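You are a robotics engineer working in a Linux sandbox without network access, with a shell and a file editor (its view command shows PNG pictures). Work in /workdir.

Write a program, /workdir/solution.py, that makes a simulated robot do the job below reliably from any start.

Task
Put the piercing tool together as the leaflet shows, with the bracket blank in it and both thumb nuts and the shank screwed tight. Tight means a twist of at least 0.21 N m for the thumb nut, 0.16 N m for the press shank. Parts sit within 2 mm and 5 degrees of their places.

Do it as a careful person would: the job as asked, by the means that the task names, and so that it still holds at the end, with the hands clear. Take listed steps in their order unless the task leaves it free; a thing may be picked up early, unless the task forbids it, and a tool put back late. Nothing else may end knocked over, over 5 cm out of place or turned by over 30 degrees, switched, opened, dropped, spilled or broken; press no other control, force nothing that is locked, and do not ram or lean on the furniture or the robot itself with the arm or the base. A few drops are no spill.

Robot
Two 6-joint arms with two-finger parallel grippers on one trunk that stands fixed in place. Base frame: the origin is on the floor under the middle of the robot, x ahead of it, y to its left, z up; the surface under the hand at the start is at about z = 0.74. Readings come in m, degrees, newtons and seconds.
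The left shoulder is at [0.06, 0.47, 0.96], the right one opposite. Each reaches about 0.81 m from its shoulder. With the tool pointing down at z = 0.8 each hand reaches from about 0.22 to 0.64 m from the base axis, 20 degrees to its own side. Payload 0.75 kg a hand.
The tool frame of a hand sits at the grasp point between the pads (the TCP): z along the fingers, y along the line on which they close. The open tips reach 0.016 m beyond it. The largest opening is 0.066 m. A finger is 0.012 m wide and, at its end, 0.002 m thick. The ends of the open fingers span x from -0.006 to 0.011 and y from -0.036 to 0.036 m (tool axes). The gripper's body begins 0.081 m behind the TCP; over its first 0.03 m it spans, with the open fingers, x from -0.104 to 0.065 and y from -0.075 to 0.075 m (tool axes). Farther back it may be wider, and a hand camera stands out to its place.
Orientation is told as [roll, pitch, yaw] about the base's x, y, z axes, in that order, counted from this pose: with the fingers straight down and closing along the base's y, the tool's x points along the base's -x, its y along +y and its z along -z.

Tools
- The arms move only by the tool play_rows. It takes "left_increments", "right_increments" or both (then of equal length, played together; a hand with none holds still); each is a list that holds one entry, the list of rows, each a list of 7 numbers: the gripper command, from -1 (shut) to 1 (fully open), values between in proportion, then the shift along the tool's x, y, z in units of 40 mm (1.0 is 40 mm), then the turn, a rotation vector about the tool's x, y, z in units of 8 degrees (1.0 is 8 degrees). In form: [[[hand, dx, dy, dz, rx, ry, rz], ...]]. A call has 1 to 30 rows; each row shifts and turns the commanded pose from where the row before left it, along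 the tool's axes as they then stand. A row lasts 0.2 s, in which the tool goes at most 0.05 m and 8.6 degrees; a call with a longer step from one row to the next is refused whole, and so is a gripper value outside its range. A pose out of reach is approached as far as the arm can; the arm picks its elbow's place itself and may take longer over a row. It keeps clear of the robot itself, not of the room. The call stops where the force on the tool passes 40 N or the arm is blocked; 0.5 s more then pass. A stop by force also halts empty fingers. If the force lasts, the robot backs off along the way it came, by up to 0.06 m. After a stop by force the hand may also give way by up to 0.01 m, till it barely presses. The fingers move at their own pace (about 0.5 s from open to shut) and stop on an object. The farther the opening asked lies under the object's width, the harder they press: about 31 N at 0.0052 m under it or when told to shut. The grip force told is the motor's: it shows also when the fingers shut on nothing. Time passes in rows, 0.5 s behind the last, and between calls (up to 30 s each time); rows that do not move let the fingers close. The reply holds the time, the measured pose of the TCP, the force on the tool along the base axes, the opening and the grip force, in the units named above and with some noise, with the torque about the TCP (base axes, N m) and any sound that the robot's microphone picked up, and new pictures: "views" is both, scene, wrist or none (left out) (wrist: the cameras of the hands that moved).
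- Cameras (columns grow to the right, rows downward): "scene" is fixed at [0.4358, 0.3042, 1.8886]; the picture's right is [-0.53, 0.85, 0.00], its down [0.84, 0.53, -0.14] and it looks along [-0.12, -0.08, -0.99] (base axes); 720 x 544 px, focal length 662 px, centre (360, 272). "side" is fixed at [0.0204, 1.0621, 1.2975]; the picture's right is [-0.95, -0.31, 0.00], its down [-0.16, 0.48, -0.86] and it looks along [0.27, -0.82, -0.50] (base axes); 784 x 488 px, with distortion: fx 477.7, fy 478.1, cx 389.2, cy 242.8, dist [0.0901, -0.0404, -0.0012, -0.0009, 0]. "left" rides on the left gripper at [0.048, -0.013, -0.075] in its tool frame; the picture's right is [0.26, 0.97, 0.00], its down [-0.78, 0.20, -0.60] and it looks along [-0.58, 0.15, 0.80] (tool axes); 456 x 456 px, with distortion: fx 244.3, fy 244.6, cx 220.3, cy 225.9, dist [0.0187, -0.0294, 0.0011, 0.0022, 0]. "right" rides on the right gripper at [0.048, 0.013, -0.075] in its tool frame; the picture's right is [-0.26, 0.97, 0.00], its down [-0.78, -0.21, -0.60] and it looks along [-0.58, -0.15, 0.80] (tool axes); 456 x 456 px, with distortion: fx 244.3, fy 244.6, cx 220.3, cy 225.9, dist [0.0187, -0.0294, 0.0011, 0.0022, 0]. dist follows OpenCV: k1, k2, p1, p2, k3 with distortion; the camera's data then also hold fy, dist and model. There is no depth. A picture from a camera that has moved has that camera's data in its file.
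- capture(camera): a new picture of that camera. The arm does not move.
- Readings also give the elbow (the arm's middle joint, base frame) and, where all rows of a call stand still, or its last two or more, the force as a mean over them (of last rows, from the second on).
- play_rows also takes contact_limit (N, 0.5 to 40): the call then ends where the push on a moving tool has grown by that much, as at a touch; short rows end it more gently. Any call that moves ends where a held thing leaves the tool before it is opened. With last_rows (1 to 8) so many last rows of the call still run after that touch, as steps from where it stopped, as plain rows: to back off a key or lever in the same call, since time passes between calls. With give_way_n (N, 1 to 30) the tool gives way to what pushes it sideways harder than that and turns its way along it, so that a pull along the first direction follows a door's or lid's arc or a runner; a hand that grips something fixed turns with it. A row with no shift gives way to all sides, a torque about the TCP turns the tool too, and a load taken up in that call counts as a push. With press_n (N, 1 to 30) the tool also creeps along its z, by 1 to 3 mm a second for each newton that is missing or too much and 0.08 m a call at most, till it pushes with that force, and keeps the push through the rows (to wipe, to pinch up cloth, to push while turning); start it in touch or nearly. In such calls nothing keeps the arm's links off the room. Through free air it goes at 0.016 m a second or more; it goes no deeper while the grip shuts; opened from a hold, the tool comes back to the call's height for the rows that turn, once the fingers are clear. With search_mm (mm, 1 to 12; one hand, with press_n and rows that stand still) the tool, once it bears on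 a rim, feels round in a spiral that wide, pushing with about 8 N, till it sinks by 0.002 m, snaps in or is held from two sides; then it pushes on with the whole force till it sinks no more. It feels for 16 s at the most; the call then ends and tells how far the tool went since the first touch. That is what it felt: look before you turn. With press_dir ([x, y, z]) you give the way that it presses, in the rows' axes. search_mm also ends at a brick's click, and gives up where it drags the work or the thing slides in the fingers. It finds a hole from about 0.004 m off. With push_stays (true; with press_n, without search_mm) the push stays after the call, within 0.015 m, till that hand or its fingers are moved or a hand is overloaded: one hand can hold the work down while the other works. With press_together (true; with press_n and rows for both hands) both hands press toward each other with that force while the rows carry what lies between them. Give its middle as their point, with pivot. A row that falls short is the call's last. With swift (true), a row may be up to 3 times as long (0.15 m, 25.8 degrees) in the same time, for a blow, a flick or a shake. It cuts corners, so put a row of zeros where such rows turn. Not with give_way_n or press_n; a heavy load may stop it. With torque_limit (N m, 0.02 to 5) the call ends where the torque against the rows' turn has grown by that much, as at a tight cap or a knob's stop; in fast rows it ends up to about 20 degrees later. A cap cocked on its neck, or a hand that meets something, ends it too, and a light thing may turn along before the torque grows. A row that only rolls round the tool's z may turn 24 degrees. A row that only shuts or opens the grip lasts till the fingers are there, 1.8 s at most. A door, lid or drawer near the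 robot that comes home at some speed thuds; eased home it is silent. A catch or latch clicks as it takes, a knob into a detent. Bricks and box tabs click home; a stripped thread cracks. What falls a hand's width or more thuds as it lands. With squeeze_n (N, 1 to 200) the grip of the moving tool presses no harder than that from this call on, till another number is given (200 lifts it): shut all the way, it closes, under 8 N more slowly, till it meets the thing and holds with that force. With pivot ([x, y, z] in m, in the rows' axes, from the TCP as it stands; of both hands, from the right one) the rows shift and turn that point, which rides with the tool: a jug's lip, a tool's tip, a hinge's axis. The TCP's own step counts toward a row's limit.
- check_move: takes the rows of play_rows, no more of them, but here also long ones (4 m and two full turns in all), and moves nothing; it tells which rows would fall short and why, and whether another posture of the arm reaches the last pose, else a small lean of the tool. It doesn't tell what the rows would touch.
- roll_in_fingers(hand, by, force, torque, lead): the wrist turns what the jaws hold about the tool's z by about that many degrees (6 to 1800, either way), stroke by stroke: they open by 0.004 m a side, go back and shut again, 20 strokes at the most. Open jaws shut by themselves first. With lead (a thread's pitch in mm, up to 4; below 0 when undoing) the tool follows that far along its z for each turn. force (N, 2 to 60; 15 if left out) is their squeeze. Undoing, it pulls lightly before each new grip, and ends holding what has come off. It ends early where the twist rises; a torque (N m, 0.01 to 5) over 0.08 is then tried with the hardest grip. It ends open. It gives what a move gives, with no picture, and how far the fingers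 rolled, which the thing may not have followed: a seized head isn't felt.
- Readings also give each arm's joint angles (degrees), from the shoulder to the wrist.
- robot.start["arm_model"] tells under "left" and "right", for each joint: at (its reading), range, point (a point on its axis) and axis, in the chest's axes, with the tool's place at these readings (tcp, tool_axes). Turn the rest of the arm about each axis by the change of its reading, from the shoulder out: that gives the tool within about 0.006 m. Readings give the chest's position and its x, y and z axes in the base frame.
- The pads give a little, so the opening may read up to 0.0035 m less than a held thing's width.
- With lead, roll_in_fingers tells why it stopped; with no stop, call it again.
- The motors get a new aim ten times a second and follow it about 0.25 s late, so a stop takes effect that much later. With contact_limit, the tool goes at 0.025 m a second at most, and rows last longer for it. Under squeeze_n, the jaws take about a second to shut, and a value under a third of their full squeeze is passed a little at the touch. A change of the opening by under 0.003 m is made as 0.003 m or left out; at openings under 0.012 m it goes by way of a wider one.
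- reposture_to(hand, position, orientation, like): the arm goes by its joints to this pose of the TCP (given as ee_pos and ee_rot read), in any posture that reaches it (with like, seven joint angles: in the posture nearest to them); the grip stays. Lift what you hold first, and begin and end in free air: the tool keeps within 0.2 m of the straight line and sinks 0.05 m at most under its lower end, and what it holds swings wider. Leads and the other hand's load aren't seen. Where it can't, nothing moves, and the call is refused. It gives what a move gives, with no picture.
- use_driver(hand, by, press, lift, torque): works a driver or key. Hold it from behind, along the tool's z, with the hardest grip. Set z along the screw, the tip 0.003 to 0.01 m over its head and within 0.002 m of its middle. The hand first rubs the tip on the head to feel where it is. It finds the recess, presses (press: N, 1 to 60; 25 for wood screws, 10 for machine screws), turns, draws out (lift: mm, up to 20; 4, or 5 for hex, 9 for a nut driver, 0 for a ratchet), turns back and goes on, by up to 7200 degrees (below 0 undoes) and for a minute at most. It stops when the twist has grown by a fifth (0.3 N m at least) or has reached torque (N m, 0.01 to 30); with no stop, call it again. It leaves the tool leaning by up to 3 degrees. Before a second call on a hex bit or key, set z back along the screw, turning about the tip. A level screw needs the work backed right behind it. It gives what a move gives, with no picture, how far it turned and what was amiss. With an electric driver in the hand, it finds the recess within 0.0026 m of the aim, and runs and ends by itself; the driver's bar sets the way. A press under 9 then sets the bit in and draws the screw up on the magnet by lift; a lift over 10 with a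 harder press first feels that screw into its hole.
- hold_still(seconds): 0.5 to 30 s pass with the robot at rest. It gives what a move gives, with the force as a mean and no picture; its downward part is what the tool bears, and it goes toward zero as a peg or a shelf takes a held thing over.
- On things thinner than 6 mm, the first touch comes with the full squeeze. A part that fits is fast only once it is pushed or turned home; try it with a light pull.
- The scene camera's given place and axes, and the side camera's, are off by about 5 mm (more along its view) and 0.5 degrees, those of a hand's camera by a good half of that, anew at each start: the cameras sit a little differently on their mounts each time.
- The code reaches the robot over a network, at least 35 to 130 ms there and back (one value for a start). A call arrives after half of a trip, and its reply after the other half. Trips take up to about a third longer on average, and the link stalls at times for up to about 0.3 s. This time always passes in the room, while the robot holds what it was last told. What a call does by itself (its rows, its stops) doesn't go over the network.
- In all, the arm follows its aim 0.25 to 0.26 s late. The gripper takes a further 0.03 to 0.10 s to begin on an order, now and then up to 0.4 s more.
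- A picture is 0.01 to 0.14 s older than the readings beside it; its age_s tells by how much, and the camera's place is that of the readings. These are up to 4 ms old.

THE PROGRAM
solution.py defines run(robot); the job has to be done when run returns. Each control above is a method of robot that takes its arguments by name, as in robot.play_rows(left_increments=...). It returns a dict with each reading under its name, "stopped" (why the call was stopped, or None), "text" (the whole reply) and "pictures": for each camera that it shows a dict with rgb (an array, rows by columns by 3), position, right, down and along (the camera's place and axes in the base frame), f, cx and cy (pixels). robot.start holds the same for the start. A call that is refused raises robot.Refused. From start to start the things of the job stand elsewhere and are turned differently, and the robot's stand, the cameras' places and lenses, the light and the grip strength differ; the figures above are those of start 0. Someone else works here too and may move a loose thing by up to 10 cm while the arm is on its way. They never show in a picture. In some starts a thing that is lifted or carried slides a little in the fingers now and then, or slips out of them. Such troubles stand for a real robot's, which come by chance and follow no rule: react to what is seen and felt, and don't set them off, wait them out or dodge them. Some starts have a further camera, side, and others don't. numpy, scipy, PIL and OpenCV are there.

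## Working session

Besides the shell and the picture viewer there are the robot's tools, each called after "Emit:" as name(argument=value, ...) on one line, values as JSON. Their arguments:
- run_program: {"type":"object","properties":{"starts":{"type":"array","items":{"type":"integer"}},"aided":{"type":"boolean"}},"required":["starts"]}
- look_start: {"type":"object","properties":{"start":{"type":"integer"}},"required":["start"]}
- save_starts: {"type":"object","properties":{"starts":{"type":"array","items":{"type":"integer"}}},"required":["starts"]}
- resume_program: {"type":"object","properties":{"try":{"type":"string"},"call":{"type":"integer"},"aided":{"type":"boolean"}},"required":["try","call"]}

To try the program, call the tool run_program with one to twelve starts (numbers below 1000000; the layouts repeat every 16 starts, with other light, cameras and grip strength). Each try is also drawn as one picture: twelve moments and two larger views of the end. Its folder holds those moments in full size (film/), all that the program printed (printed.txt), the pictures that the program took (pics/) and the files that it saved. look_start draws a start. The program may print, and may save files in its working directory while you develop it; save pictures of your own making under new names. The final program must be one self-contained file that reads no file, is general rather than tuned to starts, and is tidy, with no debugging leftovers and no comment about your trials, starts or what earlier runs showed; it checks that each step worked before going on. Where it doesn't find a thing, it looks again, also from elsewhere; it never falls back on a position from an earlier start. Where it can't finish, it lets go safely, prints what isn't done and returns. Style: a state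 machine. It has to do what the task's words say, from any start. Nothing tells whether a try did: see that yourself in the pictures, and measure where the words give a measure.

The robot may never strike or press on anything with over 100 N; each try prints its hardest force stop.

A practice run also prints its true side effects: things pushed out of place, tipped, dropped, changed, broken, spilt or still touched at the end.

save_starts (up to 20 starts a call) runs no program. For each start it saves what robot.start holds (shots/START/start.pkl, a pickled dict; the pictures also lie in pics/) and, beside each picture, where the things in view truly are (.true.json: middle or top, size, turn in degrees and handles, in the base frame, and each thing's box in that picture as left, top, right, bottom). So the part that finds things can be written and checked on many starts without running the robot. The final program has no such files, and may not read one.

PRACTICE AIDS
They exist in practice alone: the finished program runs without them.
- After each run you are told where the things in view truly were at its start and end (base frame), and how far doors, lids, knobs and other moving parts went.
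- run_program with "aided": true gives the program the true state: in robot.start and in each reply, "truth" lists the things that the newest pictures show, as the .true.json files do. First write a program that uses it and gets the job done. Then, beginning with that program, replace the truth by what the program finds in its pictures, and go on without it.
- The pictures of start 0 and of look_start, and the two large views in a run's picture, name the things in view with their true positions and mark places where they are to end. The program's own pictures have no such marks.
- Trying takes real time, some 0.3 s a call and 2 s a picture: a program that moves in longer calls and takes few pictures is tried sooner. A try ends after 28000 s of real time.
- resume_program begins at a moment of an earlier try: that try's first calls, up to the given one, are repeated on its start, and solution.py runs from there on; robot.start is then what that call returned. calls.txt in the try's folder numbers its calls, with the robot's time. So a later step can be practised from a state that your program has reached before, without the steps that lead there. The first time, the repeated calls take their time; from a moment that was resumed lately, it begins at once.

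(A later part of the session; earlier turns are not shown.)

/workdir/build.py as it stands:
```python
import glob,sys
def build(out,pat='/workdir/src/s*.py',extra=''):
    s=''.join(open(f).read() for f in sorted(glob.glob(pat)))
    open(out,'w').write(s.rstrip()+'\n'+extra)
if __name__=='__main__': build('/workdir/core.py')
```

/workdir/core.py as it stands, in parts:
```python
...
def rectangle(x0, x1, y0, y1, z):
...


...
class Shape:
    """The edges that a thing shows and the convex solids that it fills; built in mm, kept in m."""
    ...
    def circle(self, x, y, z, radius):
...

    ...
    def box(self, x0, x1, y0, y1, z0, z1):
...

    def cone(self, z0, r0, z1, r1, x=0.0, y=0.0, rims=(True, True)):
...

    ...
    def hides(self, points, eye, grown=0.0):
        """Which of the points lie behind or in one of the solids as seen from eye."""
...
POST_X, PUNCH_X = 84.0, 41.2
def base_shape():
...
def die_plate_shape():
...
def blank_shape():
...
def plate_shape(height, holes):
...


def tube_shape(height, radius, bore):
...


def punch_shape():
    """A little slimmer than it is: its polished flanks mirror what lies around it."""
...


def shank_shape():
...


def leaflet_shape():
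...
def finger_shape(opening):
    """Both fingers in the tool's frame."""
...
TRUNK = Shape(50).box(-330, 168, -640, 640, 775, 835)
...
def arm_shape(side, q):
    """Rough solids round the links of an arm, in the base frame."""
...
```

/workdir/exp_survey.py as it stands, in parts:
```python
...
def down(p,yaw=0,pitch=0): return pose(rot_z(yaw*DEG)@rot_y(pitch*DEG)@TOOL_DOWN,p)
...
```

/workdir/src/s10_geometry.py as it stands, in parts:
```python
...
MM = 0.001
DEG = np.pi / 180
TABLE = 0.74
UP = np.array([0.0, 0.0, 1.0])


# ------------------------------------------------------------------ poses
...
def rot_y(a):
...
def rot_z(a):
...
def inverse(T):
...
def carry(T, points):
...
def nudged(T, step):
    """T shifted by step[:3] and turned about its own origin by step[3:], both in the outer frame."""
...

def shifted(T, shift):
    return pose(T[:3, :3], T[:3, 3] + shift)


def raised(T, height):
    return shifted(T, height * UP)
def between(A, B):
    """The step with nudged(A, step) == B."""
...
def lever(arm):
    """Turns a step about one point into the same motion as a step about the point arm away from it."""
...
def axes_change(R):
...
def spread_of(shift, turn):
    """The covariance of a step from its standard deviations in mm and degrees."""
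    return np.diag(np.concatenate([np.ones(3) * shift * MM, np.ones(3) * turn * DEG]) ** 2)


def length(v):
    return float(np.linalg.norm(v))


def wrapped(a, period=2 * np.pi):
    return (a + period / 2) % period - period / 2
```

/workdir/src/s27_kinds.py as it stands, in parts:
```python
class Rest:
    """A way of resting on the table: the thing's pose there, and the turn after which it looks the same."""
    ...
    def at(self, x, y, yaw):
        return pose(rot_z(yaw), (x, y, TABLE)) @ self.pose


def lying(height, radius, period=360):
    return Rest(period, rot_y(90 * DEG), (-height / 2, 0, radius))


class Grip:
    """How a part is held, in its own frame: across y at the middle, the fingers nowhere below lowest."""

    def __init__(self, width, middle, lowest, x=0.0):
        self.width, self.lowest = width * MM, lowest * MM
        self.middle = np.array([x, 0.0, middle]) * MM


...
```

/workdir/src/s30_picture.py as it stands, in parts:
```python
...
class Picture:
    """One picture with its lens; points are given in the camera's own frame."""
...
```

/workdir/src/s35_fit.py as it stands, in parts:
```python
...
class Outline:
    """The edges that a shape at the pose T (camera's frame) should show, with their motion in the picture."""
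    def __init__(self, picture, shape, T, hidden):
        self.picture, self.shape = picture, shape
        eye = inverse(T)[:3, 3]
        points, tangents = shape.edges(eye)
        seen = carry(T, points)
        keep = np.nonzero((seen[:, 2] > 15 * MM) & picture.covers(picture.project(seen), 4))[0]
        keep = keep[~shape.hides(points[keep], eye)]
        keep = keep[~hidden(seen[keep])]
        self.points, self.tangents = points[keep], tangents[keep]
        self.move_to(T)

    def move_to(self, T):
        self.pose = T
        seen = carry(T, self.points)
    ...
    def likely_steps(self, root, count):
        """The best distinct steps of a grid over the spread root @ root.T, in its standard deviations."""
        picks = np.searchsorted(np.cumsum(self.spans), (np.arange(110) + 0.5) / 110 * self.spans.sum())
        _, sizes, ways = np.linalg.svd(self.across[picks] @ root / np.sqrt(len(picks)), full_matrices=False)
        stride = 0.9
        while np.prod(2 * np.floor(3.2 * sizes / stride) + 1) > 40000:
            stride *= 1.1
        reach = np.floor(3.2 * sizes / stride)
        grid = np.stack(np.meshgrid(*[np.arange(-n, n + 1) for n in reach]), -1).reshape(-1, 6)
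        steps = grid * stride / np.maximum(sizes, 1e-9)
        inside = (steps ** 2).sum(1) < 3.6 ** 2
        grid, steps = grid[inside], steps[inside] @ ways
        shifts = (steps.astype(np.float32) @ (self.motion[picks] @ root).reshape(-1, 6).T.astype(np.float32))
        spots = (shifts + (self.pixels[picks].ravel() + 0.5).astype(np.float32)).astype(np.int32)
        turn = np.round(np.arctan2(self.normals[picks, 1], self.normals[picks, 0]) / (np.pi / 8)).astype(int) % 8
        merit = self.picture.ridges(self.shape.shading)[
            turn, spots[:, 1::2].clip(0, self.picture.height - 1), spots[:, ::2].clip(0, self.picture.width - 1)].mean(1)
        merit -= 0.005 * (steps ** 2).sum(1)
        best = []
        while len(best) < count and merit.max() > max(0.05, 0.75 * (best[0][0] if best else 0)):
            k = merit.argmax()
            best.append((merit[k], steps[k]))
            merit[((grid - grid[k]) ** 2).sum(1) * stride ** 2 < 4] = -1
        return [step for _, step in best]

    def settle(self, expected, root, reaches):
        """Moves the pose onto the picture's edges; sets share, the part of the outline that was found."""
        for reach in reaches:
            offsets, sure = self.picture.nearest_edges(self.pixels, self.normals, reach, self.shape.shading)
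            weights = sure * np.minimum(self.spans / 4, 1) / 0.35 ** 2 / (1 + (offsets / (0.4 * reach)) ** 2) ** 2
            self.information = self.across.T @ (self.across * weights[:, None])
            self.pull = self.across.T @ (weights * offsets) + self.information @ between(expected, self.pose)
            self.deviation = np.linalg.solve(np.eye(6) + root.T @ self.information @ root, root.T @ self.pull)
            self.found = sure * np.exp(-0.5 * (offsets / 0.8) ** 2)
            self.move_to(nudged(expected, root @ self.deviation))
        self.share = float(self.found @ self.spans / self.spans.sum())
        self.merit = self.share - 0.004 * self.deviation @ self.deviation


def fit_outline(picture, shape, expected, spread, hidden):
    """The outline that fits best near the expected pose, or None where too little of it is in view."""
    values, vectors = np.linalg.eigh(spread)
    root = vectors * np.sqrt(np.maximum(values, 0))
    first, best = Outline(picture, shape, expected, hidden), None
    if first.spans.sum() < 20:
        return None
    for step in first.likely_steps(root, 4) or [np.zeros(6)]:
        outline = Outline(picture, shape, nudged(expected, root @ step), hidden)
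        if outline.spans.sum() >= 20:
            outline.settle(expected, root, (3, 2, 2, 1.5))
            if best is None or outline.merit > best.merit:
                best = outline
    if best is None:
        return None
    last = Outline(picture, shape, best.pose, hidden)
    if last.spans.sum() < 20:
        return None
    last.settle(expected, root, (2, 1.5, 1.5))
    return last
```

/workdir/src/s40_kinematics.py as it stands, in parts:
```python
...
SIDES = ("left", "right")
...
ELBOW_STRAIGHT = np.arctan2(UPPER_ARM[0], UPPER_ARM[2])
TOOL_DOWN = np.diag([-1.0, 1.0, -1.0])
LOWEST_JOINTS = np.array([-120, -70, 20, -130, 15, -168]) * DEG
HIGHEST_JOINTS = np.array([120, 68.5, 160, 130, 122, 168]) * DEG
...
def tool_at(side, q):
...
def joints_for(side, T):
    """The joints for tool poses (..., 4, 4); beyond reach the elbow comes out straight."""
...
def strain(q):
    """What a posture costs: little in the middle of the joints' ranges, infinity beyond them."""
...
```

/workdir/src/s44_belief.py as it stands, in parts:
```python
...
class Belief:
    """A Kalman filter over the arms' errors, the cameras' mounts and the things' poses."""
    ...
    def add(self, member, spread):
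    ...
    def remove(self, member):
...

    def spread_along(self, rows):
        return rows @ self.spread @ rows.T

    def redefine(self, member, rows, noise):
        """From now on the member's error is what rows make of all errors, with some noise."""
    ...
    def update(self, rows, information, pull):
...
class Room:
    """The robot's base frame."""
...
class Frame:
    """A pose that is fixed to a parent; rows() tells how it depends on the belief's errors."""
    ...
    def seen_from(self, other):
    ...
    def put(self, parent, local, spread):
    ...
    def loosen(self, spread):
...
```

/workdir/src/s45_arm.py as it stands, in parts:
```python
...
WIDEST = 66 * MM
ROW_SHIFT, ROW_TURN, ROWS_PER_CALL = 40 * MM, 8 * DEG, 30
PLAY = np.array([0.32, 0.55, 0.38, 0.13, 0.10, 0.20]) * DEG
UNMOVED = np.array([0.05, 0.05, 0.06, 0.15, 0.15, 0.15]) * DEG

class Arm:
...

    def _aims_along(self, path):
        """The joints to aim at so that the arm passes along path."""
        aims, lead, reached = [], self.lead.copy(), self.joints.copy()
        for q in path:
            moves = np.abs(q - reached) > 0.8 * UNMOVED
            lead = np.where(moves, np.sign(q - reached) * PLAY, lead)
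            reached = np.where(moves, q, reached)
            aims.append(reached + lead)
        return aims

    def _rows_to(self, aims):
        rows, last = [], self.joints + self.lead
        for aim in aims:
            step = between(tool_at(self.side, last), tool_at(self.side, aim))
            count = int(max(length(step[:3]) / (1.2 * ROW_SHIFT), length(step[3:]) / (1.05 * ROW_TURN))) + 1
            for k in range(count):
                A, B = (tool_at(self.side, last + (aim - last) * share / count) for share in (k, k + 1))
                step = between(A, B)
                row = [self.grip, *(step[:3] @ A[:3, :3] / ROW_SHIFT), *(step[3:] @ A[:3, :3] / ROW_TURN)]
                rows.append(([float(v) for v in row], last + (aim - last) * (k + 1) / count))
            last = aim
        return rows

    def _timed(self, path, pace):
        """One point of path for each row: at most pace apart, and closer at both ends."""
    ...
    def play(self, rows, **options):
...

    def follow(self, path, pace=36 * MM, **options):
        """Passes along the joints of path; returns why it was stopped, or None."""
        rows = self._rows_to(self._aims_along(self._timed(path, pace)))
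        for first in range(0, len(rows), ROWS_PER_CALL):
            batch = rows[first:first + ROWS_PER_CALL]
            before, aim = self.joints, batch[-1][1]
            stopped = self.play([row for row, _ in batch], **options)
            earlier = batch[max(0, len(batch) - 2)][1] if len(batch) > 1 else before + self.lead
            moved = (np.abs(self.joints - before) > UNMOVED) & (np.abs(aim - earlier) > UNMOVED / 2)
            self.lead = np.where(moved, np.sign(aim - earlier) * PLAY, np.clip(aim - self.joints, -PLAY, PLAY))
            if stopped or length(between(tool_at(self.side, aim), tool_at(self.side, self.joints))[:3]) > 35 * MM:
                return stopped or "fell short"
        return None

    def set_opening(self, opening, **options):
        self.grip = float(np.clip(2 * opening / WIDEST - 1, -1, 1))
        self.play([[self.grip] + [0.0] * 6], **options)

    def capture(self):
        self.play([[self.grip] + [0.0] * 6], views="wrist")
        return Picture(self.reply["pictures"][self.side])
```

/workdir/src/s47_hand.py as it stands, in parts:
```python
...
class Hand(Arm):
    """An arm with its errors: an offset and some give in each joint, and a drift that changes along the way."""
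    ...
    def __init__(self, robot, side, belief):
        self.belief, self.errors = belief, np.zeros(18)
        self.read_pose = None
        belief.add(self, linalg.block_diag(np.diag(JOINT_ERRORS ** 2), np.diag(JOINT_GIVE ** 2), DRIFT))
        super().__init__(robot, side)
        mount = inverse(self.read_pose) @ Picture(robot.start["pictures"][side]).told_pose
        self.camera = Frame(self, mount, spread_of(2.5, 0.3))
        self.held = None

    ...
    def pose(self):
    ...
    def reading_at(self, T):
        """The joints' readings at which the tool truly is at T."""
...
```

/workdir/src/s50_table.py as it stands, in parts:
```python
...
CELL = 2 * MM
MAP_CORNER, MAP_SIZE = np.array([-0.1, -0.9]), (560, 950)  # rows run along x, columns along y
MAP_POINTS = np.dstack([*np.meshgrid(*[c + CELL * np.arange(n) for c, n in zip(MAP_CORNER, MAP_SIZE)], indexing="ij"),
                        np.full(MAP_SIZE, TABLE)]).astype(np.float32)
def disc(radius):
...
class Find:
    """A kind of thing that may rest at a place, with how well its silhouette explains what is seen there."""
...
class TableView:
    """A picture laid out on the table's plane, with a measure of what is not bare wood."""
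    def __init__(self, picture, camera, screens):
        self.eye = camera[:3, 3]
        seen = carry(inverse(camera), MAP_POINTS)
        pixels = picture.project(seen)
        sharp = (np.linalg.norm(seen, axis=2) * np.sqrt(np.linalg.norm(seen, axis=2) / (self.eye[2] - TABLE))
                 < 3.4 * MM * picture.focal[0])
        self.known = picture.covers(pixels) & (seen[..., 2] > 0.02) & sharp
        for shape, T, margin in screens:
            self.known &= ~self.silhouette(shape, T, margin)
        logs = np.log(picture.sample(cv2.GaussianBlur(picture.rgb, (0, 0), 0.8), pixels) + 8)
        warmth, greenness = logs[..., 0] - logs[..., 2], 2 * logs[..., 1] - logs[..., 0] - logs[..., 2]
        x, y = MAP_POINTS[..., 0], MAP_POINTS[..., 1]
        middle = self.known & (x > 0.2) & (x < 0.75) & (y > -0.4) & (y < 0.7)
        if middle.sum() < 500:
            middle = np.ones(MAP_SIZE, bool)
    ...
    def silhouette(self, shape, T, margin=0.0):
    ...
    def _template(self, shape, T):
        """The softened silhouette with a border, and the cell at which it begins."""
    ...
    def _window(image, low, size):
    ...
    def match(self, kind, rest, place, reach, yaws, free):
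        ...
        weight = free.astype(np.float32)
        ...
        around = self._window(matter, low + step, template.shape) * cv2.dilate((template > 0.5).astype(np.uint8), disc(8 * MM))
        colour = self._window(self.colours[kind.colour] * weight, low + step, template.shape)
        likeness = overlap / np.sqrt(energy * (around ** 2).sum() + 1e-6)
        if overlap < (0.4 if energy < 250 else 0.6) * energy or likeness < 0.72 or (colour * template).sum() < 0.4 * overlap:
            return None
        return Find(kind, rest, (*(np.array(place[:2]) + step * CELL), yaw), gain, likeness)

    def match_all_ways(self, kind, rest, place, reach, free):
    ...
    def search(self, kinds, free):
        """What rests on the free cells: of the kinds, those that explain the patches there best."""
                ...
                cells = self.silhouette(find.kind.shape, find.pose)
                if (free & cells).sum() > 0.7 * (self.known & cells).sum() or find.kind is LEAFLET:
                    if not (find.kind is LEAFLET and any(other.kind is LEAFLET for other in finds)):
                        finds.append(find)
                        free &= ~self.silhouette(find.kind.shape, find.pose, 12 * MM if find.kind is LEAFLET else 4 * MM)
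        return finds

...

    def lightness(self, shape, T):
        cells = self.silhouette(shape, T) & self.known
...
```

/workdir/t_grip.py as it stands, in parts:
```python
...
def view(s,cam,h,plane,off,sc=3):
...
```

```bash
cd /workdir; python - <<'E'
p='src/s35_fit.py';s=open(p).read()
a=s.index('def fit_outline')
s=s[:a]+'''def fit_outline(picture, shape, expected, spread, hidden):
    """The outline that fits best near the expected pose, or None where too little of it is in view."""
    values, vectors = np.linalg.eigh(spread)
    root = vectors * np.sqrt(np.maximum(values, 0))

    def settled(T, reaches):
        outline = Outline(picture, shape, T, hidden)
        return outline.settle(expected, root, reaches) if outline.in_view else None

    centre, best = Outline(picture, shape, expected, hidden), None
    for scale in (1.0, 0.3):
        if not centre.in_view:
            break
        steps, coarse = centre.likely_steps(scale * root, 4)
        rivals = [settled(nudged(centre.pose, scale * root @ step), (3, 2, 2, 1.5)) for step in steps] + [best]
        centre = best = max(filter(None, rivals), key=lambda outline: outline.merit, default=None)
        if best is None or not coarse:
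            break
    return best and settled(best.pose, (2, 1.5, 1.5))


'''
s=s.replace('''        self.move_to(T)

    def move_to''','''        self.move_to(T)
        self.in_view = self.spans.sum() >= 20

    def move_to''')
s=s.replace('''        """The best distinct steps of a grid over the spread root @ root.T, in its standard deviations."""''','''        """The best distinct steps of a grid over the spread root @ root.T, and whether that grid was coarse."""''')
s=s.replace("        return [step for _, step in best]\n","        return [step for _, step in best] or [np.zeros(6)], stride > 1.3\n")
s=s.replace('''        self.merit = self.share - 0.004 * self.deviation @ self.deviation
''','''        self.merit = self.share - 0.004 * self.deviation @ self.deviation
        return self
''')
open(p,'w').write(s)

p='src/s10_geometry.py';s=open(p).read()
s=s.replace('''def shifted(T, shift):
    return pose(T[:3, :3], T[:3, 3] + shift)
''','''def shifted(T, shift):
    T = T.copy()
    T[..., :3, 3] += shift
    return T
''')
s=s.replace('''    return np.diag(np.concatenate([np.ones(3) * shift * MM, np.ones(3) * turn * DEG]) ** 2)
''','''    return np.diag(np.concatenate([np.ones(3) * shift * MM, np.ones(3) * turn * DEG]) ** 2)


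def carried_spread(matrix, spread):
    return matrix @ spread @ matrix.T


def tilt_of(T):
    """The angle between the z axis of poses and the vertical, be it up or down."""
    return np.arccos(np.minimum(np.abs(T[..., 2, 2]), 1))
''')
open(p,'w').write(s)

p='src/s44_belief.py';s=open(p).read()
s=s.replace('''    def spread_along(self, rows):
        return rows @ self.spread @ rows.T

''','')
open(p,'w').write(s)

p='src/s45_arm.py';s=open(p).read()
s=s.replace("PLAY = np.array([0.32, 0.55, 0.38, 0.13, 0.10, 0.20]) * DEG\nUNMOVED = np.array([0.05, 0.05, 0.06, 0.15, 0.15, 0.15]) * DEG","PLAY = np.array([0.3, 0.55, 0.38, 0, 0, 0]) * DEG\nUNMOVED = np.array([0.04, 0.04, 0.05, 0, 0, 0]) * DEG")
a=s.index('    def _aims_along');b=s.index('    def _rows_to')
s=s[:a]+'''    def _aims_along(self, path):
        """The joints to aim at so that the arm passes along path."""
        aims, lead, reached = [], np.zeros(6), self.joints.copy()
        for q in path:
            moves = np.abs(q - reached) >= UNMOVED
            lead = np.where(moves, np.sign(q - reached) * PLAY, lead)
            reached = np.where(moves, q, reached)
            aims.append(reached + lead)
        return aims, lead

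'''+s[b:]
a=s.index('    def follow')
s=s[:a]+'''    def follow(self, path, pace=36 * MM, **options):
        """Passes along the joints of path; returns why it was stopped, or None."""
        start = self.joints
        aims, due_lead = self._aims_along(self._timed(path, pace))
        rows = self._rows_to(aims)
        for first in range(0, len(rows), ROWS_PER_CALL):
            batch = rows[first:first + ROWS_PER_CALL]
            stopped = self.play([row for row, _ in batch], **options)
            lead = batch[-1][1] - self.joints
            if stopped or np.abs(lead).max() > 8 * DEG:
                self.lead = np.zeros(6)
                return stopped or "the arm fell short"
        moved = (np.abs(self.joints - start) >= UNMOVED) & (due_lead * (self.joints - start) >= 0) & ((due_lead != 0) | (PLAY == 0))
        trust = 1.0 if np.abs(self.joints - start).max() > 8 * DEG else 0.5
        self.lead = lead + trust * (np.where(moved, due_lead, np.clip(lead, -PLAY, PLAY)) - lead)
        return None

    def set_opening(self, opening, **options):
        self.grip = float(np.clip(2 * opening / WIDEST - 1, -1, 1))
        self.rest(**options)

    def rest(self, rows=1, **options):
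        return self.play([[self.grip] + [0.0] * 6] * rows, **options)

    def capture(self):
        """A picture from the hand's camera, taken once the arm has come to rest."""
        for _ in range(4):
            before = tool_at(self.side, self.joints)
            self.rest(views="wrist")
            if length(between(before, tool_at(self.side, self.joints))[:3]) < 1.5 * MM:
                break
        return Picture(self.reply["pictures"][self.side])


'''
open(p,'w').write(s)

p='src/s47_hand.py';s=open(p).read()
s=s.rstrip()+'''

    def line_to(self, T):
        """The readings along the straight way of the tool to T."""
        step = between(self.pose, T)
        count = int(length(step[:3]) / (8 * MM) + length(step[3:]) / (3 * DEG)) + 1
        return np.array([self.reading_at(nudged(self.pose, step * (k + 1) / count)) for k in range(count)])


'''
open(p,'w').write(s)

p='src/s27_kinds.py';s=open(p).read()
a=s.index('class Grip')
s=s[:a]+'''PAD_MIDDLE, PAD_HALF_WIDTH, TIPS = 3.25 * MM, 5.15 * MM, 16.5 * MM


class Grip:
    """How a part is held, in its own frame: across y, so deep past the middle, the fingers nowhere below lowest."""

    def __init__(self, width, middle, depth, lowest, x=0.0, on_axis=False):
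        self.width, self.depth, self.lowest = width * MM, depth * MM, lowest * MM
        self.middle = np.array([x, 0.0, middle]) * MM
        self.pad = np.array([0 if on_axis else PAD_MIDDLE, 0, TIPS - self.depth])

    def tool(self, lean):
        """The tool's pose on the part when it leans so far about the line on which the fingers close."""
        R = rot_y(lean) @ TOOL_DOWN
        T = pose(R, self.middle - R @ self.pad)
        tips = carry(T, [(PAD_MIDDLE + side * PAD_HALF_WIDTH, 0, TIPS) for side in (1, -1)])
        return raised(T, max(0.0, self.lowest - tips[:, 2].min()))


class Kind:
    """A kind of thing; least_share of its outline has to be seen, and its shape is right to within rough (mm)."""

    def __init__(self, name, shape, colour, rests, grip=None, least_share=0.5, rough=0.15):
        self.name, self.shape, self.colour, self.rests, self.grip = name, shape, colour, rests, grip
        self.least_share = least_share
        self.roughness = spread_of(rough, min(2.0, 0.5 * rough * MM / shape.radius / DEG))
        self.period = rests[0].period
        self.round = self.period == 0


LEAFLET = Kind("leaflet", leaflet_shape(), "steel", [Rest(360)], rough=5)
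BASE = Kind("base", base_shape(), "steel", [Rest(180)], rough=0.2)
BLOCK = Kind("wooden block", Shape(2).box(-45, 45, -20, 20, 0, 28).circle(24, 0, 28, 4.25).circle(-24, 0, 28, 4.25),
             "orange", [Rest(180)], least_share=0.4, rough=0.6)
DIE_PLATE = Kind("die plate", die_plate_shape(), "steel", [Rest(180)], Grip(18, 22, 7, 13), rough=0.25)
BUSH = Kind("die bush", tube_shape(14, 8, 2.5), "steel", [Rest(0), lying(14, 8, 180)], Grip(16, 10, 3, 7))
BLANK = Kind("bracket blank", blank_shape(), "steel", [Rest(360)], Grip(11.5, 19.6, 3.6, 16, x=-5), rough=0.2)
SPACER = Kind("brass spacer", tube_shape(20, 11, 6.5), "brass", [Rest(0), lying(20, 11, 180)], Grip(22, 15, 4, 10))
SPRING = Kind("die spring", tube_shape(38, 11.5, 6.5), "red", [Rest(0), lying(38, 11.5, 180)], Grip(23, 28, 7, 18),
              least_share=0.45, rough=0.3)
PUNCH_PLATE = Kind("punch plate", plate_shape(10, [(POST_X, 6.5), (PUNCH_X, 4.45)]), "steel", [Rest(180)],
                   Grip(40, 5.5, 4, 1.5), rough=0.25)
PUNCH = Kind("piercing punch", punch_shape(), "steel", [Rest(0), Rest(360, rot_y(84 * DEG), (-24, 0, 2.7))],
             Grip(14, 43, 3, 37), least_share=0.33, rough=0.4)
TOP_PLATE = Kind("top plate", plate_shape(15, [(POST_X, 6.2)]).cone(15, 3.9, 25.3, 3.9, rims=(False, True)), "steel",
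                 [Rest(180)], Grip(40, 8, 6, 2), rough=0.25)
NUT = Kind("thumb nut", tube_shape(15, 14.7, 4.1), "brass", [Rest(0)], Grip(29.4, 9, 6, 3, on_axis=True), least_share=0.45)
SHANK = Kind("press shank", shank_shape(), "steel", [Rest(0), lying(44, 13)], Grip(26, 20, 8, 8, on_axis=True))
KINDS = [LEAFLET, BASE, BLOCK, DIE_PLATE, BUSH, BLANK, SPACER, SPRING, PUNCH_PLATE, PUNCH, TOP_PLATE, NUT, SHANK]
TWINS = {PUNCH_PLATE: TOP_PLATE, TOP_PLATE: PUNCH_PLATE}


class Step:
    """A part's seat on a host that is there already (mm).

    Its guide takes it entry over the seat; it is let go drop over the seat, or screwed down to the torque.
    """

    def __init__(self, kind, host, x, z, entry, drop=0.0, torque=None):
        self.kind, self.host, self.torque = kind, host, torque
        self.seat = pose(p=np.array([x, 0, z]) * MM)
        self.entry, self.drop = entry * MM, drop * MM
        self.name = kind.name + ("" if x == 0 else " on the right" if x > 0 else " on the left")


def pair(kind, host, x, z, **options):
    return [Step(kind, host, end * x, z, **options) for end in (1, -1)]


STEPS = [Step(DIE_PLATE, BASE, 0, 18, entry=6.5),
         *pair(BUSH, DIE_PLATE, PUNCH_X, 0, entry=10, drop=4.5),
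         Step(BLANK, DIE_PLATE, 0, 14, entry=18, drop=3.5),
         *pair(SPACER, BASE, POST_X, 18, entry=97.2),
         *pair(SPRING, BASE, POST_X, 38, entry=77.2),
         Step(PUNCH_PLATE, BASE, 0, 76, entry=39.2),
         *pair(PUNCH, PUNCH_PLATE, PUNCH_X, -28, entry=38, drop=2.5),
         Step(TOP_PLATE, BASE, 0, 86, entry=29.2),
         *pair(NUT, BASE, POST_X, 101, entry=14.2, torque=0.21),
         Step(SHANK, TOP_PLATE, 0, 15, entry=10.3, torque=0.16)]


'''
s=s.replace('''        return pose(rot_z(yaw), (x, y, TABLE)) @ self.pose
''','''        return pose(rot_z(yaw), (x, y, TABLE)) @ self.pose

    def place_of(self, T):
        spot = T @ inverse(self.pose)
        return spot[0, 3], spot[1, 3], np.arctan2(spot[1, 0], spot[0, 0])
''')
open(p,'w').write(s)

p='src/s40_kinematics.py';s=open(p).read()
s=s.replace("TOOL_DOWN = np.diag([-1.0, 1.0, -1.0])\n","")
open(p,'w').write(s)
p='src/s10_geometry.py';s=open(p).read()
s=s.replace("UP = np.array([0.0, 0.0, 1.0])\n","UP = np.array([0.0, 0.0, 1.0])\nTOOL_DOWN = np.diag([-1.0, 1.0, -1.0])\n")
open(p,'w').write(s)

p='src/s50_table.py';s=open(p).read()
s=s.replace("        logs = np.log(picture","        self.in_sight = self.known.copy()\n        logs = np.log(picture")
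s=s.replace('''        if overlap < (0.4 if energy < 250 else 0.6) * energy or likeness < 0.72 or (colour * template).sum() < 0.4 * overlap:
            return None
        return Find(kind, rest, (*(np.array(place[:2]) + step * CELL), yaw), gain, likeness)
''','''        share, brass = ((self._window(self.colours[name] * weight, low + step, template.shape) * template).sum() / overlap
                        for name in (kind.colour, "brass"))
        if overlap < (0.4 if energy < 250 else 0.6) * energy or likeness < 0.72:
            return None
        if share < (0.2 if kind.colour == "brass" else 0.4) or (kind.colour == "steel" and kind is not LEAFLET and brass > 0.15):
            return None
        usual = rest is kind.rests[kind in (PUNCH, SHANK)]
        return Find(kind, rest, (*(np.array(place[:2]) + step * CELL), yaw), gain * (1 if usual else 0.8), likeness)
''')
s=s.replace('''        colour = self._window(self.colours[kind.colour] * weight, low + step, template.shape)
''','')
s=s.replace('''                if (free & cells).sum() > 0.7 * (self.known & cells).sum() or find.kind is LEAFLET:
                    if not (find.kind is LEAFLET and any(other.kind is LEAFLET for other in finds)):
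                        finds.append(find)
                        free &= ~self.silhouette(find.kind.shape, find.pose, 12 * MM if find.kind is LEAFLET else 4 * MM)
''','''                if find.kind is LEAFLET:
                    fits = all(other.kind is not LEAFLET for other in finds)
                else:
                    fits = (free & cells).sum() > 0.7 * (self.known & cells).sum() and (
                        find.kind.shape.radius > 40 * MM or self.shows(find.kind.shape, find.pose))
                if fits:
                    finds.append(find)
                    free &= ~self.silhouette(find.kind.shape, find.pose, 12 * MM if find.kind is LEAFLET else 4 * MM)
''')
s=s.replace('''    def lightness(self''','''    def shows(self, shape, T):
        """Whether a thing there would be in plain view, with the table round it."""
        cells = self.silhouette(shape, T, 6 * MM)
        return (cells & self.known).sum() > 0.85 * cells.sum()

    def lightness(self''')
open(p,'w').write(s)
E
cat > src/s55_clear.py <<'E'
# ------------------------------------------------------------------ keeping clear of things

FAR_ENOUGH = 30 * MM


def lattice(first, second, *counts):
    """Points all through the solid between two rectangles."""
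    u, v, w = (grid.reshape(-1, 1) for grid in np.meshgrid(*[np.linspace(0, 1, n) for n in counts]))
    a, b, c, d = first[:, None] * (1 - w) + second[:, None] * w
    return ((a * (1 - u) + b * u) * (1 - v) + (d * (1 - u) + c * u) * v) * MM


def hand_points(side, opening):
    """Points all over a hand in the tool's frame, and the margin that each has to keep."""
    y, camera = opening / MM / 2, -13 if side == "left" else 13
    fingers, body = [], []
    for s in (1, -1):
        knuckle = rectangle(-20, 18, s * (y + 4.9), s * (y + 25.3), -35)
        fingers.append(lattice(rectangle(-1.9, 8.4, s * y, s * (y + 2.5), 16.5), knuckle, 3, 2, 10))
        body.append(lattice(rectangle(-26, 28, s * (y + 9), s * (y + 28), -48),
                            rectangle(-28, 15, s * (y + 9), s * (y + 32), -75), 4, 2, 3))
    for (x0, x1, y0, y1, z0, z1), counts in (((-28, 30, -75, 75, -81, -81), (5, 11, 1)),
                                             ((38, 65, camera - 10, camera + 10, -68, -90), (3, 3, 2)),
                                             ((-108, -60, -22, 22, -96, -134), (4, 4, 2)),
                                             ((-38, 30, -35, 35, -110, -230), (2, 3, 5))):
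        body.append(lattice(rectangle(x0, x1, y0, y1, z0), rectangle(x0, x1, y0, y1, z1), *counts))
    fingers, body = np.vstack(fingers), np.vstack(body)
    return np.vstack([fingers, body]), np.concatenate([np.zeros(len(fingers)), np.full(len(body), 3 * MM)])


def part_points(shape):
    return np.vstack([shape.corners, shape.points[::4]])


def carry_all(poses, points):
    return (points @ poses[:, :3, :3].transpose(0, 2, 1) + poses[:, None, :3, 3]).astype(np.float32)


class Obstacles:
    """Solids, each continued straight down to the table: what is clear of them can be reached from above."""

    def __init__(self, bodies):
        self.groups = []
        for shape, T, margin in bodies:
            solids = []
            for corners, _ in shape.solids:
                tops = carry(T, corners)
                planes = ConvexHull(np.vstack([tops, tops * [1, 1, 0]])).equations
                solids.append((np.unique(planes.round(6), axis=0) - [0, 0, 0, margin]).astype(np.float32))
            corners = carry(T, shape.corners)
            self.groups.append(((corners.min(0) - margin) * [1, 1, 0], corners.max(0) + margin, solids))

    def gaps(self, points, far=FAR_ENOUGH):
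        """The distance of each point from the nearest solid, told up to far."""
        flat = points.reshape(-1, 3)
        gaps, least, most = np.full(len(flat), far, np.float32), flat.min(0) - far, flat.max(0) + far
        x, y, z = np.ascontiguousarray(flat.T)
        for low, high, solids in self.groups:
            if (low < most).all() and (high > least).all():
                near = np.nonzero((z < high[2] + far) & (x > low[0] - far) & (x < high[0] + far)
                                  & (y > low[1] - far) & (y < high[1] + far))[0]
                close = flat[near].T
                gaps[near] = np.min([gaps[near]] + [(planes[:, :3] @ close + planes[:, 3:]).max(0) for planes in solids], 0)
        return gaps.reshape(points.shape[:-1])

    def crowding(self, side, opening, tools):
        """What it costs to have the hand at each of the poses: infinity where it would touch something."""
        points, margins = hand_points(side, opening)
        points = carry_all(tools, points)
        gaps = self.gaps(points, 12 * MM) - margins
        closeness = np.clip(1 - gaps / (8 * MM), 0, 1) ** 2
        over_table = (points[..., 2] - TABLE - 2.5 * margins).min(1)
        return np.where((gaps.min(1) < 0.8 * MM) | (over_table < 0.3 * MM), np.inf, 2 * closeness.max(1) + 0.1 * closeness.sum(1))


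E
cat > src/s60_bench.py <<'E'
# ------------------------------------------------------------------ what is on the table

WALL = Shape(500).box(0, 100, -1500, 1500, 0, 1500)
WORK_AREA = ((MAP_POINTS[..., 0] > 0.19) & (MAP_POINTS[..., 0] < 0.74) & (MAP_POINTS[..., 1] > -0.44)
             & (MAP_POINTS[..., 1] < 0.72))


class Thing(Frame):
    def __init__(self, room, kind, rest, place, shift, turn):
        super().__init__(room, np.eye(4), np.zeros((6, 6)))
        self.kind, self.examined, self.failures = kind, False, []
        self.lay(room, rest, place, shift, turn)

    def lay(self, room, rest, place, shift, turn):
        """It rests on the table, within about shift (mm) and turn (degrees) of the place."""
        T = rest.at(*place)
        spread = spread_of(np.array([shift, shift, 0.15]), np.array([0.05, 0.05, turn if rest.period else 0]))
        self.put(room, T, carried_spread(lever(T[:3, 3] - [*place[:2], TABLE]), spread))
        self.rest = rest

    @property
    def place(self):
        return self.rest.place_of(self.pose)

    @property
    def middle(self):
        return carry(self.pose, self.kind.shape.middle)

    def doubt(self, other):
        """The standard deviation of its position relative to another frame."""
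        return np.sqrt(np.trace(carried_spread(self.seen_from(other)[1][:3], self.belief.spread)))


class View:
    """A picture with the camera that took it; it holds as long as that camera stays where it is."""

    def __init__(self, bench, camera, picture):
        self.bench, self.belief, self.camera, self.picture = bench, bench.belief, camera, picture
        self.hand = camera.parent if isinstance(camera.parent, Hand) else None
        self.fingers = [(finger_shape(self.hand.opening), self.hand.pose, 1.5 * MM)] if self.hand else []

    def _hiding(self, bodies):
        def hidden(points):
            found = np.zeros(len(points), bool)
            for shape, T, margin in bodies:
                change = inverse(T) @ camera
                ahead = np.nonzero(~found)[0]
                found[ahead] = shape.hides(carry(change, points[ahead]), change[:3, 3], margin)
            return found

        camera = self.camera.pose
        return hidden

    def _in_front_of(self, thing):
        """The bodies that may hide a part of the thing."""
        eye, bodies = self.camera.pose[:3, 3], self.fingers + self.bench.robot_bodies(self.hand)
        ray = thing.middle - eye
        for other in self.bench.things:
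            way = other.middle - eye
            apart = length(way - ray * np.clip(way @ ray / (ray @ ray), 0, 1))
            if other is not thing and apart < other.kind.shape.radius + thing.kind.shape.radius:
                bodies.append((other.kind.shape, other.pose, 0.3 * MM))
        return bodies

    def fit(self, thing, jump=0, stand_in_for=None):
        """The thing's outline, sought as far away as it is in doubt or may have jumped (in its parent's axes)."""
        expected, rows = thing.seen_from(self.camera)
        turned = axes_change(self.camera.pose[:3, :3].T @ thing.parent.pose[:3, :3])
        spread = carried_spread(rows, self.belief.spread) + thing.kind.roughness
        wide = spread + carried_spread(turned, jump + np.zeros((6, 6)))
        outline = fit_outline(self.picture, thing.kind.shape, expected, wide, self._hiding(self._in_front_of(stand_in_for or thing)))
        if outline:
            outline.jumped = self._evidence(outline, wide) - self._evidence(outline, spread) > 4
        return outline

    @staticmethod
    def _evidence(outline, spread):
        mix = np.eye(6) + spread @ outline.information
        return 0.5 * (outline.pull @ np.linalg.solve(mix, spread @ outline.pull) - np.linalg.slogdet(mix)[1])

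    def _accept(self, frame, outline, roughness):
        blur = np.linalg.inv(np.eye(6) + outline.information @ roughness)
        self.belief.update(frame.seen_from(self.camera)[1], blur @ outline.information, blur @ outline.pull)

    def observe(self, thing, jump=0):
        """Improves the belief by this sight of the thing: True if it was seen, False if missed, None if out of view."""
        outline = self.fit(thing, jump)
        if outline is None:
            return None
        if outline.share < thing.kind.least_share:
            return False
        if outline.jumped:
            thing.loosen(jump)
        self._accept(thing, outline, thing.kind.roughness)
        return True

    def observe_fingers(self):
        """Learns how the camera sits on the hand."""
        fingers, roughness = Frame(self.hand, np.eye(4), np.zeros((6, 6))), spread_of(0.15, 0.1)
        expected, rows = fingers.seen_from(self.camera)
        outline = fit_outline(self.picture, self.fingers[0][0], expected,
                              carried_spread(rows, self.belief.spread) + roughness, self._hiding([]))
        if outline and outline.share > 0.5:
            self._accept(fingers, outline, roughness)
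        self.belief.remove(fingers)


class Bench:
    """All that the program knows: the hands, the things and the bare parts of the table."""

    def __init__(self, robot):
        self.robot, self.belief = robot, Belief()
        self.room = Room(self.belief)
        self.hands = [Hand(robot, side, self.belief) for side in SIDES]
        self.scene_camera = Frame(self.room, Picture(robot.start["pictures"]["scene"]).told_pose, spread_of(6, 0.5))
        self.things = []
        self.top = np.zeros(MAP_SIZE, bool)
        self.unseen = WORK_AREA.copy()
        self.strange = np.zeros(MAP_SIZE, bool)

    def first(self, kind):
        return next((thing for thing in self.things if thing.kind is kind), None)

    def fitted(self, kind):
        base = self.first(BASE)
        return base if kind is BASE else next(thing for thing in self.things if thing.kind is kind and thing.parent is base)

    def loose(self):
        return [thing for thing in self.things if thing.parent is self.room and thing.kind not in (BASE, LEAFLET)]

    def forget(self, thing):
        self.things.remove(thing)
        self.belief.remove(thing)

    def robot_bodies(self, but=None):
        return [(TRUNK, np.eye(4), 8 * MM)] + [(arm_shape(hand.side, hand.true_joints), np.eye(4), 8 * MM)
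                                               for hand in self.hands if hand is not but]

    def obstacles(self, but=None):
        far_edge = MAP_POINTS[self.top][:, 0].max(initial=0.66)
        bodies = [(TRUNK, np.eye(4), 8 * MM), (WALL, pose(p=(far_edge, 0, 0)), 0.0)]
        for thing in self.things:
            if thing is not but and not isinstance(thing.parent, Hand):
                margin = 10 * MM if thing.kind is LEAFLET else 2 * MM if thing in self.loose() else 0.0
                bodies.append((thing.kind.shape, thing.pose, margin))
        return Obstacles(bodies)

    def look(self, hand):
        return View(self, hand.camera, hand.capture())

    def look_from_above(self):
        return View(self, self.scene_camera, Picture(self.robot.capture(camera="scene")["pictures"]["scene"]))

    def survey(self, view):
        """Forgets the loose things that are seen to be gone and notes what else the view shows on the table."""
        loose = self.loose()
        screens = self.robot_bodies(view.hand) + [(shape, T, 12 * MM) for shape, T, _ in view.fingers]
        screens += [(thing.kind.shape, thing.pose, 14 * MM if thing.kind is LEAFLET else 4 * MM)
                    for thing in self.things if thing not in loose]
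        table = TableView(view.picture, view.camera.pose, screens)
        free = table.known.copy()
        for thing in loose:
            shape, reach = thing.kind.shape, 4 * MM + 2 * thing.doubt(view.camera)
            if table.shows(shape, thing.pose) and table.bare(shape, thing.pose, reach):
                self.forget(thing)
            else:
                free &= ~table.silhouette(shape, thing.pose, reach)
        once = [kind for kind in (BASE, LEAFLET) if self.first(kind)]
        for find in table.search([kind for kind in KINDS if kind not in once], free):
            self._note(find, table)
            free &= ~table.silhouette(find.kind.shape, find.pose, 8 * MM)
        self.top |= table.top
        self.unseen &= ~table.in_sight
        self.strange = np.where(table.known, free & (table.matter > 0.5), self.strange)

    def _note(self, find, table):
        kind, (x, y, yaw) = find.kind, find.place
        if kind in TWINS:
            kind = TOP_PLATE if table.lightness(kind.shape, find.pose) > 0.18 else PUNCH_PLATE
        if kind is BASE:
            yaw = wrapped(yaw + 90 * DEG, np.pi) - 90 * DEG
        shift = 12 if kind in (BASE, LEAFLET) else 3.5
        turn = np.clip(2.5 * MM / kind.shape.radius / DEG, 2, 7)
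        self.things.append(Thing(self.room, kind, kind.rests[find.kind.rests.index(find.rest)], (x, y, yaw), shift, turn))

    def examine(self, view, thing):
        """Tells a loose thing from its twin and its two ends apart; returns whether it was seen where expected."""
        x, y, yaw = thing.place
        guesses = [(thing.kind, thing.rest, yaw)]
        if thing.rest.period > np.pi:
            guesses.append((thing.kind, thing.rest, yaw + np.pi))
        if thing.kind in TWINS:
            guesses.append((TWINS[thing.kind], TWINS[thing.kind].rests[0], yaw))
        if len(guesses) > 1:
            merits = []
            for kind, rest, turned in guesses:
                rival = Thing(self.room, kind, rest, (x, y, turned), 4, 5)
                outline = view.fit(rival, stand_in_for=thing)
                merits.append(outline.merit if outline else -1)
                self.belief.remove(rival)
            if np.argmax(merits) > 0:
                thing.kind, rest, yaw = guesses[np.argmax(merits)]
                thing.lay(self.room, rest, (x, y, yaw), 4, 5)
        thing.examined = bool(view.observe(thing, spread_of(np.array([4, 4, 0]), np.array([0, 0, 4 * (thing.rest.period > 0)]))))
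        return thing.examined


E
python - <<'E'
p='/workdir/src/s50_table.py';s=open(p).read()
s=s.replace('''    def lightness(self''','''    def bare(self, shape, T, reach):
        """Whether nothing within reach of there fills such a thing's silhouette."""
        template, low = self._template(shape, T)
        slack = int(reach / CELL)
        window = self._window(np.where(self.known, self.matter, np.float32(0.5)), low - slack, np.array(template.shape) + 2 * slack)
        return cv2.matchTemplate(window, template, cv2.TM_CCORR).max() < 0.3 * (template ** 2).sum()

    def lightness(self''')
open(p,'w').write(s)
E
cat > src/s65_plan.py <<'E'
# ------------------------------------------------------------------ planning how a part gets to its seat

LOOK_RISE, HOVER = 45 * MM, 8 * MM
GAP_TO_TAKE, GAP_TO_LET_GO = 4.5 * MM, 2.5 * MM
COST_OF_A_STOP, STEEPEST = 4.0, 56 * DEG


def spins(kind, upright):
    """The turns about its own axis that leave a part as it is, and its y axis level."""
    angles = np.arange(0, 360, 15) if kind.round and upright else [0] if kind.period > np.pi else [0, 180]
    return np.array([pose(rot_z(angle * DEG)) for angle in angles])


def grasps(kind):
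    """The tool's poses on a part that are worth trying."""
    leans = [0, 3, 6, 10, 15, 20, 26, 32, 38, 44] + ([50, 56, 70, 90, 110] if len(kind.rests) > 1 else [])
    tools = [kind.grip.tool(lean * DEG) for lean in sorted({*leans, *(-lean for lean in leans)})]
    if kind.period > np.pi:
        across = pose(p=kind.grip.middle) @ pose(rot_z(np.pi), -rot_z(np.pi) @ kind.grip.middle)
        tools += [across @ tool for tool in tools]
    return np.array(tools)


def posture_costs(side, tools, rise):
    """What it costs the arm to be at the tool poses and to rise from there."""
    cost = sum(strain(joints_for(side, raised(tools, height))) for height in (0, rise))
    slant = np.arccos(np.clip(-tools[..., 2, 2], -1, 1))
    return np.where(slant > STEEPEST + 0.5 * DEG, np.inf, cost + (slant / (32 * DEG)) ** 2)


def holding_costs(side, tools, rise, obstacles, opening):
    cost = posture_costs(side, tools, rise)
    possible = np.isfinite(cost)
    if possible.any():
        cost[possible] += obstacles.crowding(side, opening, tools[possible])
    return cost


class Leg:
    """One carry: the hand takes the part, turned by spin, at grasp; to its seat, or to a stop (rest, place) on the table."""

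    def __init__(self, thing, hand, spin, grasp, stop, cost):
        self.thing, self.hand, self.spin, self.grasp, self.stop, self.cost = thing, hand, spin, grasp, stop, cost


class Planner:
    """Finds the cheapest way of a loose part to a step's seat, if need be with stops on the table for a new grip."""

    def __init__(self, bench, thing, step):
        self.bench, self.thing, self.step, self.kind = bench, thing, step, thing.kind
        self.obstacles = bench.obstacles(but=thing)
        self.grasps = grasps(self.kind)

    def table_costs(self, side, tools):
        return holding_costs(side, tools, LOOK_RISE, self.obstacles, self.kind.grip.width + 2 * GAP_TO_TAKE)

    def seats(self):
        return self.bench.fitted(self.step.host).pose @ self.step.seat @ spins(self.kind, True)

    def seat_costs(self, side, grasps):
        """For each grasp and each turn of the part on its seat."""
        step = self.step
        tools = raised(self.seats()[None] @ grasps[:, None], step.drop)
        cost = holding_costs(side, tools, step.entry + HOVER - step.drop, self.obstacles, self.kind.grip.width + 2 * GAP_TO_LET_GO)
        cost += (tilt_of(tools) / (25 * DEG)) ** 2
        if step.torque:
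            cost += np.where(tilt_of(tools) > 4 * DEG, 12, 0)
        return cost

    def _taking_costs(self, side):
        """For each grasp and each of the part's spins as it lies."""
        tools = (self.thing.pose @ spins(self.kind, self.thing.rest is self.kind.rests[0]))[None] @ self.grasps[:, None]
        cost = self.table_costs(side, tools)
        for failed in self.thing.failures:
            cost += 1.5 * (np.einsum("...ij,ij->...", tools[..., :3, :3], failed[:3, :3]) > 1 + 2 * np.cos(20 * DEG))
        return cost

    def _stops(self):
        """The rests and places where the part has room on bare table, and what each costs."""
        clear = cv2.erode((self.bench.top & ~self.bench.unseen).astype(np.uint8), disc(24 * MM)) > 0
        strange = cv2.morphologyEx(self.bench.strange.astype(np.uint8), cv2.MORPH_OPEN, disc(4 * MM))
        clear &= cv2.dilate(strange, disc(14 * MM)) == 0
        spots = [(x, y) for x in np.arange(0.215, 0.56, 0.022) for y in np.arange(-0.2, 0.46, 0.022)]
        stops, costs = [], []
        for rest in self.kind.rests[self.kind is PUNCH:2 if self.kind in (PUNCH, SHANK) else 1]:
            places = [(x, y, yaw) for x, y in spots for yaw in np.arange(0, rest.period + 1e-9, rest.period / 12 or 1)[:12]]
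            points = carry_all(np.array([rest.at(*place) for place in places]), part_points(self.kind.shape)[::2])
            cells = np.round((points[..., :2] - MAP_CORNER) / CELL).astype(int)
            on_table = np.nonzero(clear[cells[..., 0], cells[..., 1]].all(1))[0]
            gaps = self.obstacles.gaps(points[on_table]).min(1) if len(on_table) else []
            for k, gap in zip(on_table, gaps):
                if gap > 6 * MM:
                    stops.append((rest, places[k]))
                    costs.append(COST_OF_A_STOP + 1.5 * (1 - gap / FAR_ENOUGH) ** 2)
        return stops, np.array(costs)

    def _tools_at(self, stops):
        poses = np.array([rest.at(*place) for rest, place in stops])[:, None] @ spins(self.kind, stops[0][0] is self.kind.rests[0])
        return poses[:, None] @ self.grasps[:, None]

    def _by_way_of_stops(self, taking, seating):
        """The costs of finishing from each hold (hand and grasp) and the first stop on the way; None for no stop."""
        stops, stop_costs = self._stops()
        if not stops:
            return seating, None
        groups = [[stop for stop in stops if stop[0] is rest] for rest in self.kind.rests]
        holds = np.vstack([np.hstack([posture_costs(side, tools, LOOK_RISE).min(2) for side in SIDES])
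                           for tools in map(self._tools_at, filter(None, groups))])
        checked = set()
        while True:
            finishing, choices = seating, []
            for _ in range(2):
                leaving = holds + finishing
                through = holds + (leaving.min(1) + stop_costs)[:, None]
                choices.append((np.where(through.min(0) < seating, through.argmin(0), -1), leaving))
                finishing = np.minimum(seating, through.min(0))
            hold, way = (taking + finishing).argmin(), []
            for first_stops, leaving in reversed(choices):
                if first_stops[hold] < 0:
                    break
                way.append(first_stops[hold])
                hold = leaving[way[-1]].argmin()
            if checked.issuperset(way) or np.isinf((taking + finishing).min()):
                return finishing, stops[way[0]] if way else None
            for k in set(way) - checked:
                tools = self._tools_at([stops[k]])[0]
                holds[k] = np.hstack([self.table_costs(side, tools).min(1) for side in SIDES])
                checked.add(k)

    def first_leg(self):
        """The first carry of the cheapest way; None if there is no way."""
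        by_spin = np.vstack([self._taking_costs(side) for side in SIDES])
        taking = by_spin.min(1)
        finishing, stop = np.hstack([self.seat_costs(side, self.grasps).min(1) for side in SIDES]), None
        if (taking + finishing).min() > taking.min() + finishing.min() + COST_OF_A_STOP:
            finishing, stop = self._by_way_of_stops(taking, finishing)
        hold = (taking + finishing).argmin()
        if np.isinf(taking[hold] + finishing[hold]):
            return None
        hand, grasp = divmod(hold, len(self.grasps))
        spin = spins(self.kind, self.thing.rest is self.kind.rests[0])[by_spin[hold].argmin()]
        return Leg(self.thing, self.bench.hands[hand], spin, self.grasps[grasp], stop, taking[hold] + finishing[hold])


E
python build.py && python -c "import core"
```

```text
(no output)
```

```bash
cd /workdir; wc -l src/*.py; python build.py && python -c "import core; print('ok')"; tail -5 src/s65_plan.py
```

```text
  113 src/s10_geometry.py
  115 src/s20_shape.py
  101 src/s25_parts.py
  100 src/s27_kinds.py
   77 src/s30_picture.py
   89 src/s35_fit.py
   72 src/s40_kinematics.py
   17 src/s42_body.py
   88 src/s44_belief.py
  109 src/s45_arm.py
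   64 src/s47_hand.py
  196 src/s50_table.py
   75 src/s55_clear.py
  207 src/s60_bench.py
  144 src/s65_plan.py
 1567 total
ok
        hand, grasp = divmod(hold, len(self.grasps))
        spin = spins(self.kind, self.thing.rest is self.kind.rests[0])[by_spin[hold].argmin()]
        return Leg(self.thing, self.bench.hands[hand], spin, self.grasps[grasp], stop, taking[hold] + finishing[hold])
```

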